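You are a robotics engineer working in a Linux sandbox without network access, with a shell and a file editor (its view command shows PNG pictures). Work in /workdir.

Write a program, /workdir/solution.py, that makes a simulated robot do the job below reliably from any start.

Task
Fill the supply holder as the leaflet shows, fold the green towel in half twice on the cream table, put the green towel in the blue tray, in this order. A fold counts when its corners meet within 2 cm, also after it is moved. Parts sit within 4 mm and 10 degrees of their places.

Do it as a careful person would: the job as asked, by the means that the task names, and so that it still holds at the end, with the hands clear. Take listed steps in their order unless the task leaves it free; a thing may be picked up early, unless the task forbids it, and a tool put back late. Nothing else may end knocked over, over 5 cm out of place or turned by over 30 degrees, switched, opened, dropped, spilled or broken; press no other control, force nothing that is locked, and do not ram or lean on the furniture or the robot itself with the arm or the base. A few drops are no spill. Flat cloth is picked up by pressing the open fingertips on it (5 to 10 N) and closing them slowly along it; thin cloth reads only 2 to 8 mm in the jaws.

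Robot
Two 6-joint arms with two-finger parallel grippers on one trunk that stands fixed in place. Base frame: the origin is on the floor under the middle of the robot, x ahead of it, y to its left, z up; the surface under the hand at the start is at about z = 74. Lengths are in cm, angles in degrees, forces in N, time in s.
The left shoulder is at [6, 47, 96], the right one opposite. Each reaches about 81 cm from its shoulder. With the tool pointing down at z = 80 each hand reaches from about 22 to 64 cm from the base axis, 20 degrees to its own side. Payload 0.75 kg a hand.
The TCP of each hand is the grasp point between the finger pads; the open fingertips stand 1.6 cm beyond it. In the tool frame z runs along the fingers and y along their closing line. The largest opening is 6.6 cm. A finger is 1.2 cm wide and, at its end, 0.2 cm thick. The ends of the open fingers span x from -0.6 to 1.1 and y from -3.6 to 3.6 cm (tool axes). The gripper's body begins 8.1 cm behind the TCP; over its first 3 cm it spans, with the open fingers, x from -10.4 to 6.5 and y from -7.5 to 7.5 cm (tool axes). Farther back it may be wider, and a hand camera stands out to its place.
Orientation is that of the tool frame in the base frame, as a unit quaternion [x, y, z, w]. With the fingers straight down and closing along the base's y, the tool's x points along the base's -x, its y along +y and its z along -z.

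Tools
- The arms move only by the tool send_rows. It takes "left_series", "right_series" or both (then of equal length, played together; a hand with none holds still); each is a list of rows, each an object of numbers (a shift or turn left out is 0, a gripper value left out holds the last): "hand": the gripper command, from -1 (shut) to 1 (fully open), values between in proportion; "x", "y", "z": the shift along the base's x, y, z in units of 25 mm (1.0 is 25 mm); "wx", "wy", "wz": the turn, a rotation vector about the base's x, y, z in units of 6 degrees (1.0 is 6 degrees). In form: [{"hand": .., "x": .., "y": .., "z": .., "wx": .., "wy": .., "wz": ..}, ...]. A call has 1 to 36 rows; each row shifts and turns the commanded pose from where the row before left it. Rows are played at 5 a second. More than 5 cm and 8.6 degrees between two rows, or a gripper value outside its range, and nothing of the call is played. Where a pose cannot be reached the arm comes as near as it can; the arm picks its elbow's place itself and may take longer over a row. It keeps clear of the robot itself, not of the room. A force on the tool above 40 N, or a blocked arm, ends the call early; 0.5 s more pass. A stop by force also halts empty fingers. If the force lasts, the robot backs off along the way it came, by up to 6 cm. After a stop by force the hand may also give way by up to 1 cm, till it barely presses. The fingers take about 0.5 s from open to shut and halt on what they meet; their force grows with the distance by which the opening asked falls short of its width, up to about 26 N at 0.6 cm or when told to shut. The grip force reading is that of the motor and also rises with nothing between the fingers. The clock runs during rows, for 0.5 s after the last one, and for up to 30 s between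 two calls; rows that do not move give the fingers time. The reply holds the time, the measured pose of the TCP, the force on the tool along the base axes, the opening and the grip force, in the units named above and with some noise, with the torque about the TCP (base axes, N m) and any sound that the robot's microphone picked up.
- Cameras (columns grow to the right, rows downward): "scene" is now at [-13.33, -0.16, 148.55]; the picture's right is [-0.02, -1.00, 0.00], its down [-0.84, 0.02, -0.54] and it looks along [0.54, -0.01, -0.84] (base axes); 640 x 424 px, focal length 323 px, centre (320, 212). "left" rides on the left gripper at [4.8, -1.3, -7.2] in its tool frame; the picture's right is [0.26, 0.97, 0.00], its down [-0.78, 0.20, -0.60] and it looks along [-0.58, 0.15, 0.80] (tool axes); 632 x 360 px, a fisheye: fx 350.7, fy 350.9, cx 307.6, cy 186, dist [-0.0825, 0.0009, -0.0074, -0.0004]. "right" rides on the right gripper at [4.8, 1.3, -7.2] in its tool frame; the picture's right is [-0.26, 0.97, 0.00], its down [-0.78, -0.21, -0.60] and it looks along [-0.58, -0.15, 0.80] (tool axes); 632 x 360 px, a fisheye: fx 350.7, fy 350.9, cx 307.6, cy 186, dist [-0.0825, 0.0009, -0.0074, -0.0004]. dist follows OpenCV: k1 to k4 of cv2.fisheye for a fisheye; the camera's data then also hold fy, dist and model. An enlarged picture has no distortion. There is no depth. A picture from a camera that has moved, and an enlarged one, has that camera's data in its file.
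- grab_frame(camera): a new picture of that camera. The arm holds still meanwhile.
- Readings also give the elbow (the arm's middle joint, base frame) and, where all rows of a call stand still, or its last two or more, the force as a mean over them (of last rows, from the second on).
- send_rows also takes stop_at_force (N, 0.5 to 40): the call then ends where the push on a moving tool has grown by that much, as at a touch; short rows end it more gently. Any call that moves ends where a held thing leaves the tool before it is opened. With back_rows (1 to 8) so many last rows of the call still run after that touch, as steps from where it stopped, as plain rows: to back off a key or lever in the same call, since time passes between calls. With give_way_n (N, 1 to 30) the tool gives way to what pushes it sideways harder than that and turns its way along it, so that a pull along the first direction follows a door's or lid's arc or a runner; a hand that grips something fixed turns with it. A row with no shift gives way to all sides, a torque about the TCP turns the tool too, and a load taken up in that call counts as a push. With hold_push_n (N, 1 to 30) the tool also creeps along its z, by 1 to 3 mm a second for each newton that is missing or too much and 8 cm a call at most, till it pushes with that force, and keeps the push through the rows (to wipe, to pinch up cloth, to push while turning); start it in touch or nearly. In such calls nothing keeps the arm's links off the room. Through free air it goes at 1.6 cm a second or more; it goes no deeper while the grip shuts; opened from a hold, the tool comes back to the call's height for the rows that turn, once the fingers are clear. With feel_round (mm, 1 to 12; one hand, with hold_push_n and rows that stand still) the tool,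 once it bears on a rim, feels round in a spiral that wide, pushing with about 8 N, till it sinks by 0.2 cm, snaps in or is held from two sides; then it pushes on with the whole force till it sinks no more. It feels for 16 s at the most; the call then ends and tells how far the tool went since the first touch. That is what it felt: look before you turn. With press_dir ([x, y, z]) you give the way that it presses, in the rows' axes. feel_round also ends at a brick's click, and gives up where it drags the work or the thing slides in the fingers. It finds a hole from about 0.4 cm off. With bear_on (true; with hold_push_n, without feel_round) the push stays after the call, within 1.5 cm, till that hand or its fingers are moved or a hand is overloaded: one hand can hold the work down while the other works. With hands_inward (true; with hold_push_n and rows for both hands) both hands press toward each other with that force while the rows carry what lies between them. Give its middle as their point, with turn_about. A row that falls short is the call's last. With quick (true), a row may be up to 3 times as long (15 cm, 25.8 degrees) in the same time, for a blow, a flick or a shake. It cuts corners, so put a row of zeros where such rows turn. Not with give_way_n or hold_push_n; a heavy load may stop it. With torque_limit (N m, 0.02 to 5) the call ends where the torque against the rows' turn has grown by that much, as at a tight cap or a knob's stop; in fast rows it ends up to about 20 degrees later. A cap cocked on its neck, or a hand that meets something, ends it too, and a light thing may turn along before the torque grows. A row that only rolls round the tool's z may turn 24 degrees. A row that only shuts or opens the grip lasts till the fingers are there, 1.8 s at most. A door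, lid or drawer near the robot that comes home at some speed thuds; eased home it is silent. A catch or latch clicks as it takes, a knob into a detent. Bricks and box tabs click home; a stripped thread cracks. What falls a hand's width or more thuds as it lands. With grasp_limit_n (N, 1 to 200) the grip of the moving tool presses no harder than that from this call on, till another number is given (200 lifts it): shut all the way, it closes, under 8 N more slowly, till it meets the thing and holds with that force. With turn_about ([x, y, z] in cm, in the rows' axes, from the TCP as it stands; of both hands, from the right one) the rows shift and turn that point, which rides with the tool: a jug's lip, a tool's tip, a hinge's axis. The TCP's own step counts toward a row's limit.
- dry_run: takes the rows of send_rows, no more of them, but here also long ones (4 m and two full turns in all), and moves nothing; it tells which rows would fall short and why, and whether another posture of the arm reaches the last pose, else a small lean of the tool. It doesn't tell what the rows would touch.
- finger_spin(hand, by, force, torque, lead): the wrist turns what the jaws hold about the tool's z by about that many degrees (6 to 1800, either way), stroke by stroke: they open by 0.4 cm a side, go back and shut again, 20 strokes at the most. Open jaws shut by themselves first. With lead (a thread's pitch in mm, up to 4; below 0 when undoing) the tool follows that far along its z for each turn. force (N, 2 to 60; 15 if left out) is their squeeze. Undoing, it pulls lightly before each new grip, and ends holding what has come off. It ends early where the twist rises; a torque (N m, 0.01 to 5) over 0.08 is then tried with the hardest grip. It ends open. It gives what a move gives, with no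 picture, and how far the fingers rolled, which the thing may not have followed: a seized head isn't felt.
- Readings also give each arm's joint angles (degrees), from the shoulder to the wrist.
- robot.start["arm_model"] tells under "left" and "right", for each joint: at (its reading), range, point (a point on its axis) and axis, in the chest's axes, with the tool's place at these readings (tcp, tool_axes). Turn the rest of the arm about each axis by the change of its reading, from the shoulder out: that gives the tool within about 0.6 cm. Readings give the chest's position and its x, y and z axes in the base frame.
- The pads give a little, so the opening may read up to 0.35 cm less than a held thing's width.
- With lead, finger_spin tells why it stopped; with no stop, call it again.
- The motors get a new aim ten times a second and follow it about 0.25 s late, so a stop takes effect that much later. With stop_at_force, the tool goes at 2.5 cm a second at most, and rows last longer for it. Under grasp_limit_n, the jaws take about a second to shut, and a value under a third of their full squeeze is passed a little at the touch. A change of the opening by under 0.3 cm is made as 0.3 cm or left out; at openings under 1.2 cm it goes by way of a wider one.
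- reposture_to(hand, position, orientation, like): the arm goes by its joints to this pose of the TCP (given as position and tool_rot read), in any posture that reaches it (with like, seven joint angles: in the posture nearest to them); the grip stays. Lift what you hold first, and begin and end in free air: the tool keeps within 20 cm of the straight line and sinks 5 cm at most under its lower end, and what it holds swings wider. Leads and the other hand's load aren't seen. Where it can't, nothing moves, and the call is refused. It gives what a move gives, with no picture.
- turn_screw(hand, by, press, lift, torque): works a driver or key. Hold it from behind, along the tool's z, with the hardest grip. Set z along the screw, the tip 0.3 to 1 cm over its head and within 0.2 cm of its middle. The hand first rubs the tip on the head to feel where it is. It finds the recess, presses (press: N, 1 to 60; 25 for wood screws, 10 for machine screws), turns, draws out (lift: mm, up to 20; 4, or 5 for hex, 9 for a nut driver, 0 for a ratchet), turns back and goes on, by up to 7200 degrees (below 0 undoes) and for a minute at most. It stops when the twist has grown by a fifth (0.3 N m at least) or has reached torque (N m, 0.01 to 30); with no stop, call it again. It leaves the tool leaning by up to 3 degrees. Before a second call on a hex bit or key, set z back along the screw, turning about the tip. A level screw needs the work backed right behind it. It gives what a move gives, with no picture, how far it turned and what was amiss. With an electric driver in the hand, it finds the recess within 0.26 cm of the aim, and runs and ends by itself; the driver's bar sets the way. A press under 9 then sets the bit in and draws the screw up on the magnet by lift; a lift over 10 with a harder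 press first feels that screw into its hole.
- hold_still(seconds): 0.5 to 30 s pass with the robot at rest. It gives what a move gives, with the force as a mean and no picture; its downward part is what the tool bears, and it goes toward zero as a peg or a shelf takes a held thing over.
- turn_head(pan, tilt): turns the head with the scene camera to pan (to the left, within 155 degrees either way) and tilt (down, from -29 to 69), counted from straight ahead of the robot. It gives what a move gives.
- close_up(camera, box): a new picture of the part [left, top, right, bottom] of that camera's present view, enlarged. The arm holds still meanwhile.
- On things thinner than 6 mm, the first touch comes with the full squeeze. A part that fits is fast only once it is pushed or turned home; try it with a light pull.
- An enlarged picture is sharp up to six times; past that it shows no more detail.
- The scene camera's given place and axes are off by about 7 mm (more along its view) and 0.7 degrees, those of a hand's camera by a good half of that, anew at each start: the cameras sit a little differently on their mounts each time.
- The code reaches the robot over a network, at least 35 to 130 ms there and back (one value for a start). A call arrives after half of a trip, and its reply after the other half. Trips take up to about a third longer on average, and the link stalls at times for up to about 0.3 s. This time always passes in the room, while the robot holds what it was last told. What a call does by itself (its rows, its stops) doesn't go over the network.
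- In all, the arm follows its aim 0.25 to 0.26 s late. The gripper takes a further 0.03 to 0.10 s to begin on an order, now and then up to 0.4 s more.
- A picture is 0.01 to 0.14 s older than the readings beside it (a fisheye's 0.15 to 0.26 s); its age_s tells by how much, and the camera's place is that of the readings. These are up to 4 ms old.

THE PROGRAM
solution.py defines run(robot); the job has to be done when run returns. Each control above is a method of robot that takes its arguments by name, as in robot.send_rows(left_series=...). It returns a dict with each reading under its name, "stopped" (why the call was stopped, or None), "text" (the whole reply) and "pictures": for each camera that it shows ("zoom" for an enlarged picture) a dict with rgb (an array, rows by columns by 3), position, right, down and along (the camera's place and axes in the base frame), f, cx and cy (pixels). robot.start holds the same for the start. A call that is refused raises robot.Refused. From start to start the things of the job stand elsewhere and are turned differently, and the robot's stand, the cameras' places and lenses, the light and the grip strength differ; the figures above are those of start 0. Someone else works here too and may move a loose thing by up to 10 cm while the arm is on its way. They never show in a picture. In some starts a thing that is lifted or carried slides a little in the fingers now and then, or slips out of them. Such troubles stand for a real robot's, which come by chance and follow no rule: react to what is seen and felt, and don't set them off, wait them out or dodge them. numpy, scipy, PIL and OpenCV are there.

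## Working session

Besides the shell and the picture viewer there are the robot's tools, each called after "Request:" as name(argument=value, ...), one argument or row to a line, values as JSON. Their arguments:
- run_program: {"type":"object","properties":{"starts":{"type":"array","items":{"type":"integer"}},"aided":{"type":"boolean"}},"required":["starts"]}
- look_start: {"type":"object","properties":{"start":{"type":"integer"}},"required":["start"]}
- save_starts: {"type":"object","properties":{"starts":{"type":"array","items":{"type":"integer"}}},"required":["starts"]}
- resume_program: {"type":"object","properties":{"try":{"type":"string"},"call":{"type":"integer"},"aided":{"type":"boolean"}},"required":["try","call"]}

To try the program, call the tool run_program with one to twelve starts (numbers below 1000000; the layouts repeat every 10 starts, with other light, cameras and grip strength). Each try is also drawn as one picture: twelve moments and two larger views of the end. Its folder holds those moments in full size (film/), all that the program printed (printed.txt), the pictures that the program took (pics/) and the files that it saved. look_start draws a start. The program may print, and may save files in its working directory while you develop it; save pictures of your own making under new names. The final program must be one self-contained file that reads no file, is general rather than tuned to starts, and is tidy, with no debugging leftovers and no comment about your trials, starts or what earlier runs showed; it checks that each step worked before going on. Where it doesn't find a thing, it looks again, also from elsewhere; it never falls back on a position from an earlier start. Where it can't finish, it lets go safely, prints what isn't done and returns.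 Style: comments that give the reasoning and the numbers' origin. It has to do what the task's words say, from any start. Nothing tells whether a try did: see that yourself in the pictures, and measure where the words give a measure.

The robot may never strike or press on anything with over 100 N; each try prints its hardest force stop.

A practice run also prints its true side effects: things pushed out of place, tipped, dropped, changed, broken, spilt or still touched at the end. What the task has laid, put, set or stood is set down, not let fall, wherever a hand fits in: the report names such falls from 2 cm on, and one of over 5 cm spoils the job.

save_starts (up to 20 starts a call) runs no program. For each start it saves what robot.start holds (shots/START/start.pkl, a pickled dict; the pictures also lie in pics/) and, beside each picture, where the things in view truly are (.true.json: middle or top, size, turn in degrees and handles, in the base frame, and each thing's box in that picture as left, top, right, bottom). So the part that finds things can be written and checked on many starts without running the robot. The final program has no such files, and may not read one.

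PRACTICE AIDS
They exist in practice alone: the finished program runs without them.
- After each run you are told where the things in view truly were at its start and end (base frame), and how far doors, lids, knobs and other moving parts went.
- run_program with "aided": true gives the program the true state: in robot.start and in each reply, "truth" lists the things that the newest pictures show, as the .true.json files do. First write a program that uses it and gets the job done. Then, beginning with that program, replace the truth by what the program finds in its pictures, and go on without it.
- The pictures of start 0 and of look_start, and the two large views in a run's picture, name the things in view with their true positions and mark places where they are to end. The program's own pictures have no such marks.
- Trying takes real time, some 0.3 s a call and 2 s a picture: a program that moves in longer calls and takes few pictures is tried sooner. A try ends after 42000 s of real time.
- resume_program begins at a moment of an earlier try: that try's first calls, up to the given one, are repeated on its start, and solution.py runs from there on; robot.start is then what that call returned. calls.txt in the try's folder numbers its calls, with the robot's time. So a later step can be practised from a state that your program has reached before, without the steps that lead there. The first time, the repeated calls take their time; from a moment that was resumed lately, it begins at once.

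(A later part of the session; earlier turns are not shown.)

```bash
cd /workdir && ls && wc -l src/*.py dev/*.py | tail -70
```

```text
build.sh
dev
mont.py
pics
runs
shots
solution.py
src
src_v1
start0
   287 src/20_robot.py
   131 src/30_calib.py
   215 src/40_survey.py
   227 src/50_fill.py
   219 src/60_cloth.py
    35 src/90_main.py
    40 dev/base0.py
   166 dev/cloth_NL.py
   185 dev/cloth_T1.py
    87 dev/devlib.py
   140 dev/devlib_old.py
    59 dev/exp1.py
    27 dev/exp10.py
    18 dev/exp11.py
    18 dev/exp12.py
    16 dev/exp13.py
     7 dev/exp14.py
    11 dev/exp15.py
    24 dev/exp16.py
     5 dev/exp17.py
    13 dev/exp18.py
    17 dev/exp19.py
    26 dev/exp2.py
    14 dev/exp20.py
    11 dev/exp21.py
     4 dev/exp22.py
     6 dev/exp23.py
    14 dev/exp24.py
     7 dev/exp25.py
    44 dev/exp26.py
    18 dev/exp27.py
    18 dev/exp28.py
    41 dev/exp29.py
    25 dev/exp3.py
    14 dev/exp30.py
    11 dev/exp31.py
    22 dev/exp32.py
    26 dev/exp33.py
    23 dev/exp34.py
    10 dev/exp35.py
    37 dev/exp36.py
    20 dev/exp37.py
    13 dev/exp38.py
    28 dev/exp39.py
    15 dev/exp4.py
    26 dev/exp40.py
     5 dev/exp41.py
    22 dev/exp5.py
    19 dev/exp6.py
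    19 dev/exp7.py
    17 dev/exp8.py
    17 dev/exp9.py
   104 dev/fit_holder.py
    54 dev/fit_holder2.py
    45 dev/fit_parts.py
    29 dev/ik.py
    35 dev/jfit.py
    15 dev/joints.py
    20 dev/lib.py
    43 dev/mock.py
    11 dev/off.py
    14 dev/recm.py
    18 dev/shape.py
    24 dev/t_mount.py
    15 dev/t_moved.py
    16 dev/t_parts.py
     8 dev/t_pinch.py
     9 dev/t_survey.py
    52 dev/towel_align.py
  3468 total
```

```bash
cd /workdir && cat src/60_cloth.py
```

```text
# ---------------------------------------------------------------- folding the towel

LAYER = 0.1   # thickness of the pressed cloth, and what each layer adds twice to the reading of the shut jaws
# Above the usual 5 to 10 N: some of the push is lost to the joints' friction, and both fingers have to bear.
PRESS = 16
PINCH = 5.2   # opening for the first crease: wider, the fingers gather a lopsided double pleat; narrower, they slip


class Folder:
    """Folds the towel and takes it to the tray.

    The cloth is stiff and slippery: held by its corners it curls. So the first fold is made by lifting the
    towel along the crease, and the second by carrying one end of the taut strip over to the other.
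    """

    def __init__(self, rig, table_edge, tray):
        self.rig, self.arms = rig, (rig.left, rig.right)
        self.near = max(table_edge + 2.0, 32.0)   # the folded towel's near side: close to the robot, for its reach
        # Its middle after the first fold, so that a finger fits between its right end and the tray.
        self.middle = np.clip(tray.pos[1] + Tray.HALF[1] + 5 + TOWEL_SIZE[1] / 2, 0, 4)

    def carry(self, paths, speed=12):
        """Move with cloth in the fingers. A move stops when the cloth settles flatter in them, so go on from there."""
        for _ in range(4):
            arm, poses = next(iter(paths.items()))
            points = [arm.pose()[0]] + [pos for pos, _ in poses]
            stopped = self.rig.move(paths, speed)
            here = arm.pose()[0]
            log('  carried',[(a.pose()[0]-p[-1][0],a.width) for a,p in paths.items()],stopped and stopped[:50]) #DEV
            if not stopped and norm(here - points[-1]) < 2.5:
                return
            leg = np.argmin([norm(here - a) + norm(b - here) - norm(b - a) for a, b in zip(points, points[1:])])
            leg = min(leg + (not stopped), len(poses) - 1)   # no stop: that pose was out of reach
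            paths = {arm: poses[leg:] for arm, poses in paths.items()}

    def press(self, arms, rows=({},) * 6, **options):
        """Play rows for one or both hands while their fingertips bear on what is under them."""
        series = {f"{arm.side}_series": list(rows) for arm in arms}
        return self.rig.call("send_rows", **series, press_dir=[0, 0, -1], **{"hold_push_n": PRESS, **options})["stopped"]

    def touch_down(self, goals, opening, **options):
        """Set the fingertips of one or both hands down at these (point, tool axes) and keep them pressed."""
        for height, speed in ((2.2, 8), (1.1, 5)):
            self.rig.move({arm: [tips(point, height, axes)] for arm, (point, axes) in goals.items()}, speed, opening)
            opening = None
        self.press(goals, bear_on=True, **options)

    def level(self, arms):
        """Half a degree of tilt leaves one finger in the air; giving way to the torque brings both to bear."""
        self.press(arms, bear_on=True, give_way_n=3)
        log('  level',[(tipof(a),rotvec(a.pose()[1]@DOWN.T),a.reading('force'),a.reading('ft_torque')) for a in arms]) #DEV

    def close(self, arms, opening, steps=np.zeros((11, 6)), **options):
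        """Shut the pressed fingers slowly, while the hand makes these steps (turn, shift)."""
        rest = list(zip(np.linspace(opening, 0, 12)[1:], steps))
        # The call ends early whenever the pleat gives, as if something had left the fingers: go on from there.
        while rest and self.press(arms, [{"hand": hand_value(w), **row(step)} for w, step in rest] + [{}],
                                  grasp_limit_n=200, **options):
            log('  closing',self.rig.state['stopped'][:60],[a.width for a in arms]) #DEV
            rest = [(w, step) for w, step in rest[1:] if w < max(arm.width for arm in arms) - 0.1]
        self.rig.call("send_rows", **{f"{arm.side}_series": [{"hand": -1}] for arm in arms})
        log('  shut',[(tipof(a),a.width,rotvec(a.pose()[1]@DOWN.T)) for a in arms]) #DEV
        if min(arm.width for arm in arms) < 0.15:
            raise Setback("the fingers have not caught the cloth")

    def sweep(self, seen, edge, inward, axes, pin, layers, wind):
        """Gather all layers at an edge: the outer finger slides on the bare table and pushes them against the
        inner one, which stands still on them, pin cm from the edge. Pinched from above, only the top layer would come."""
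        arm, across, opening = self.rig.right, np.cross(inward, UP), min(pin + 0.7, FULL)
        tilts = np.minimum(np.degrees(np.arctan2((layers + layers // 4) * LAYER, np.linspace(opening, 0, 12))), 8)
        def rep(name): #DEV
            t,R,w=tipof(arm),arm.pose()[1],arm.width; e=[t+sg*w/2*R[:,1]*np.sign(R[:,1]@inward) for sg in (1,-1)] #DEV
            log('  SW',name,'w',w,'tilt',round(float(rotvec(R@axes.T)@across),1),'in',round(float((e[0]-edge)@inward),2),'out',round(float((e[1]-edge)@inward),2),'F',round(-(inward@arm.reading('force')),1),arm.reading('force')[2],'T',round(-(across@arm.reading('ft_torque')),2)) #DEV
        point, tilted = edge + inward * (pin - opening / 2), rot(across * tilts[0]) @ axes
        arm.go(tips(point, 5.5, tilted), speed=17, opening=opening)
        check_unmoved(self.rig, seen.view, seen.outline, "green", "towel")
        self.touch_down({arm: (point, tilted)}, opening)
        self.level([arm])
        rep('level'); record(arm,'level',edge=edge,inward=inward) #DEV
        # The soft arm has to be wound up against the outer finger's friction, and tilted to keep that finger down.
        early = wind * (np.arange(11) < 3) / 3
        self.close([arm], opening, [np.r_[across * tilt, inward * (shift - TIP * np.radians(tilt))]
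                                    for tilt, shift in zip(np.diff(tilts) + 2 * early, opening / 22 + early)])
        rep('end'); record(arm,'shut') #DEV

    def let_out(self, inward):
        """Undo a sweep: the inner finger pins the layers, so that none slips back while the hem unrolls."""
        arm = self.rig.right
        self.press([arm], [{}] * 6, hold_push_n=6, bear_on=True)
        record(arm,'pinned'); log('   tip',tipof(arm),arm.reading('force')) #DEV
        self.press([arm], [{"hand": hand_value(w), **row(np.r_[0, 0, 0, 0.37 * inward])} for w in np.linspace(1.1, 6.4, 8)] + [{}] * 2,
                   hold_push_n=6, bear_on=True)
        record(arm,'opened'); log('   tip',tipof(arm),arm.reading('force'),self.rig.state['stopped']) #DEV
        tcp, axes = arm.pose()
        arm.go((tcp + 7 * UP, axes), (tcp + 18 * UP, axes), speed=15)

    def look(self, low, high):
        """What shows of the towel between these two corners on the table."""
        box = block(at(low, TABLE), at(high, TABLE + 3))
        return Towel(self.rig.zoom(box), box)

    def find(self, size, what):
        """The towel, which should now be about this long along x and y."""
        towel = look_for(self.rig, find_towel, "the towel")
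        log('SEEN',what,towel.size,towel.corners[:,:2].ravel(),cs(self.rig)); keept(towel) #DEV
        if np.abs(towel.size - size).max() > 3.5:
            raise Trouble(f"the towel does not lie {what}: it measures {towel.size[0]:.0f} by {towel.size[1]:.0f} cm")
        return towel

    def pinch(self):
        """Pinch the flat towel on its long middle line, 3 cm from each end. Returns both (point, tool axes)."""
        right, towel = self.rig.right, self.find(TOWEL_SIZE, "flat")
        first_sighting(right, towel)
        for y in (-3, -15):   # the right arm's postures in the two later grasps
            xy = (max(self.near + 6, towel.middle[0] - 8), towel.middle[1] + y)
            right.go(right.reachable(xy, 14, DOWN), right.reachable(xy, 9, DOWN), speed=17)
            sight_towel(right, towel)
        ends = (towel.corners[0] + towel.corners[3]) / 2, (towel.corners[1] + towel.corners[2]) / 2
        along, goals = unit(ends[0] - ends[1]), {}
        for arm, end in zip(self.arms, ends):   # the half degree takes the excess load off the nearer finger
            goals[arm] = end - arm.sign * 3 * along, rot(0.5 * along) @ tool(heading(along) - 90 - arm.sign * 90)
        self.rig.move({arm: [tips(point, 14, axes), tips(point, 7, axes)] for arm, (point, axes) in goals.items()}, 17, PINCH)
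        for arm in self.arms:
            sight_towel(arm, towel)
        c0=corners(self.rig) #DEV
        self.rig.move({arm: [tips(point, 5, axes)] for arm, (point, axes) in goals.items()}, 17)
        self.touch_down(goals, PINCH)
        self.level(self.arms)
        self.close(self.arms, PINCH)
        cs(self.rig,towel.middle); log('PINCH',(corners(self.rig)-c0)[[0,3,1,2],0]) #DEV
        return goals

    def first_fold(self):
        """Lift the towel by its middle line till the halves hang together, and lay them down away from the robot."""
        goals = self.pinch()
        half = norm(self.arms[0].pose()[0] - self.arms[1].pose()[0]) / 2 + 0.1

        def over(arm, x, z, lean):   # x from the crease's place
            return arm.reachable((self.near + 14 + x, self.middle + arm.sign * half), z, rot([0, lean, 0]) @ tool(-arm.sign * 90))

        lay = [(-21, 17, 0), (-21, 14.5, 0), (-12.3, 10.3, 6), (-7.3, 5, 12)]
        self.carry({arm: [tips(point, 6, axes), tips(point, 17, axes)] + [over(arm, *p) for p in lay]
                    for arm, (point, axes) in goals.items()})
        self.carry({arm: [over(arm, -3.3, 2.5, 14), over(arm, -1.3, 1.8, 14)] for arm in self.arms})
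        self.rig.call("send_rows", **{f"{arm.side}_series": [{"hand": hand_value(2.5)}, {}] for arm in self.arms})
        self.rig.move({arm: [over(arm, 2.7, 2.5, 10), over(arm, 2.7, 10, 0)] for arm in self.arms}, 14)
        self.rig.move({arm: [([32, arm.sign * 38, 98], DOWN)] for arm in self.arms}, 17)
        self.rig.park()

    def second_fold(self):
        """Take the strip's right end, draw it up till the left end lies in the middle, and carry it over to that."""
        arm, strip = self.rig.right, self.find(TOWEL_SIZE / [2, 1], "folded once")
        ahead, left = strip.axes.T[:2]
        end = strip.edge(strip.corners[1] + 6.7 * ahead, -left)
        x = end[0]
        back = next((b for b in range(0, 30, 5) if arm.reaches(*tips((x, -3.5), 3, rot([-30, 0, 0]) @ tool(0, b)))), 30)
        arm.go(([32, -38, 98], DOWN), speed=17)
        self.sweep(strip, end, left, tool(heading(ahead), back), P['pin2'], 2, P['wind2'])

        def over(xy, z, lean=0):   # the hand leans to the left
            poses = [tips(xy, z, rot([-less, 0, 0]) @ tool(0, back)) for less in range(lean, lean - 20, -2)]
            return next((pose for pose in poses if arm.reaches(*pose)), poses[-1])

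        self.carry({arm: [over((x, -19), 7, -10), over((x, -25), 13, -20), over((x, -29), 17, -15)]})
        tail = self.look((x - 11, -4), (x + 11, 10))
        log('dragged',back,cs(self.rig)); log('  seen',tail.corners[:,:2].ravel()); keept(tail) #DEV
        end = tail.edge(tail.corners[0] + 6.7 * AHEAD, LEFT)
        self.carry({arm: [over(end - 19.3 * LEFT, 17), over(end - 12.3 * LEFT, 11, 10), over(end - 7 * LEFT, 5.5, 25)]})
        self.carry({arm: [over(end - P['short'] * LEFT, 2.8, 30)]})
        arm.grip(6.0, rows=3)
        tcp, axes = arm.pose()
        arm.go((tcp - 2 * axes[:, 2] + 6 * UP, axes), (tcp + 12 * UP, tool(0, back)), speed=12)
        self.rig.park()

    def transfer(self):
        """Lift the folded towel by its open end and lay it into the tray, drawing it towards the robot."""
        arm = self.rig.right
        self.find(TOWEL_SIZE / 2, "folded twice")
        savecal(self.rig,edge=self.near-2); before(self) #DEV
        overview = self.rig.zoom(OVERVIEW)
        tray = look_for(self.rig, find_tray, "the tray", overview).levelled()
        way, side = tray.axes.T[:2]
        rim = tray.world(block(at(-Tray.HALF, 0), at(Tray.HALF + [3, 0], 0)))   # its far wall hides 3 cm of table

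        def pose(xy, z, yaw, lean=0):
            return arm.reachable(xy, z, rot([0, 0, heading(way)]) @ rot([0, -lean, 0]) @ tool(yaw))

        for z in (14, 7):
            arm.go(pose(tray.world([-5, -5, 0]), z, 90), speed=17)
            view = arm.look()
            check_unmoved(self.rig, overview, rim, "blue", "tray")
            sight_thing(arm, view, tray, 1.2)
        arm.go(pose(tray.world([-5, -5, 0]), 16, 90), ([32, -38, 98], DOWN), speed=17)
        pack = self.find(TOWEL_SIZE / 2, "folded twice")
        ahead, left = pack.axes.T[:2]
        end = pack.edge(pack.corners[0] + P['d'] * ahead, left)
        self.sweep(pack, end, -left, arm.reachable(end, 0, tool(heading(ahead)))[1], P['pin'], 4, P['wind'])
        start = arm.pose()[0]

        lay = [(9.5, 22, 15), (9, 17, 20), (4.5, 11.5, 25), (-1, 7, 25), (-7.5, 3.8, 10), (-9.2, 2, 0)]   # along the tray, height, lean
        lay = [pose(tray.pos + x * way + (P['d'] - 6.8) * side, z, 90, lean) for x, z, lean in lay]
        self.carry({arm: [pose(start, 7, 0), pose(start - 5 * LEFT, 22, 0)]})
        record(arm,'hung') #DEV
        self.carry({arm: [pose((start + lay[0][0]) / 2, 24, 45, 10)] + lay[:2]})
        self.carry({arm: lay[2:5]})
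        self.carry({arm: lay[5:]}, speed=8)
        self.let_out(way)
        self.rig.park()
        snap(self.rig,'END',tray.pos) #DEV
        after(self,tray,pose) #DEV

    def check_stowed(self):
        tray = look_for(self.rig, find_tray, "the tray").levelled()
        towel = look_for(self.rig, find_towel, "the towel")
        inside = np.all(np.abs(tray.local(towel.outline)[:, :2]) < Tray.HALF + [2, 1], axis=1)
        log('STOWED',inside.mean(),towel.size) #DEV
        if inside.mean() < 0.95:
            raise Trouble("the towel does not lie within the tray")
```

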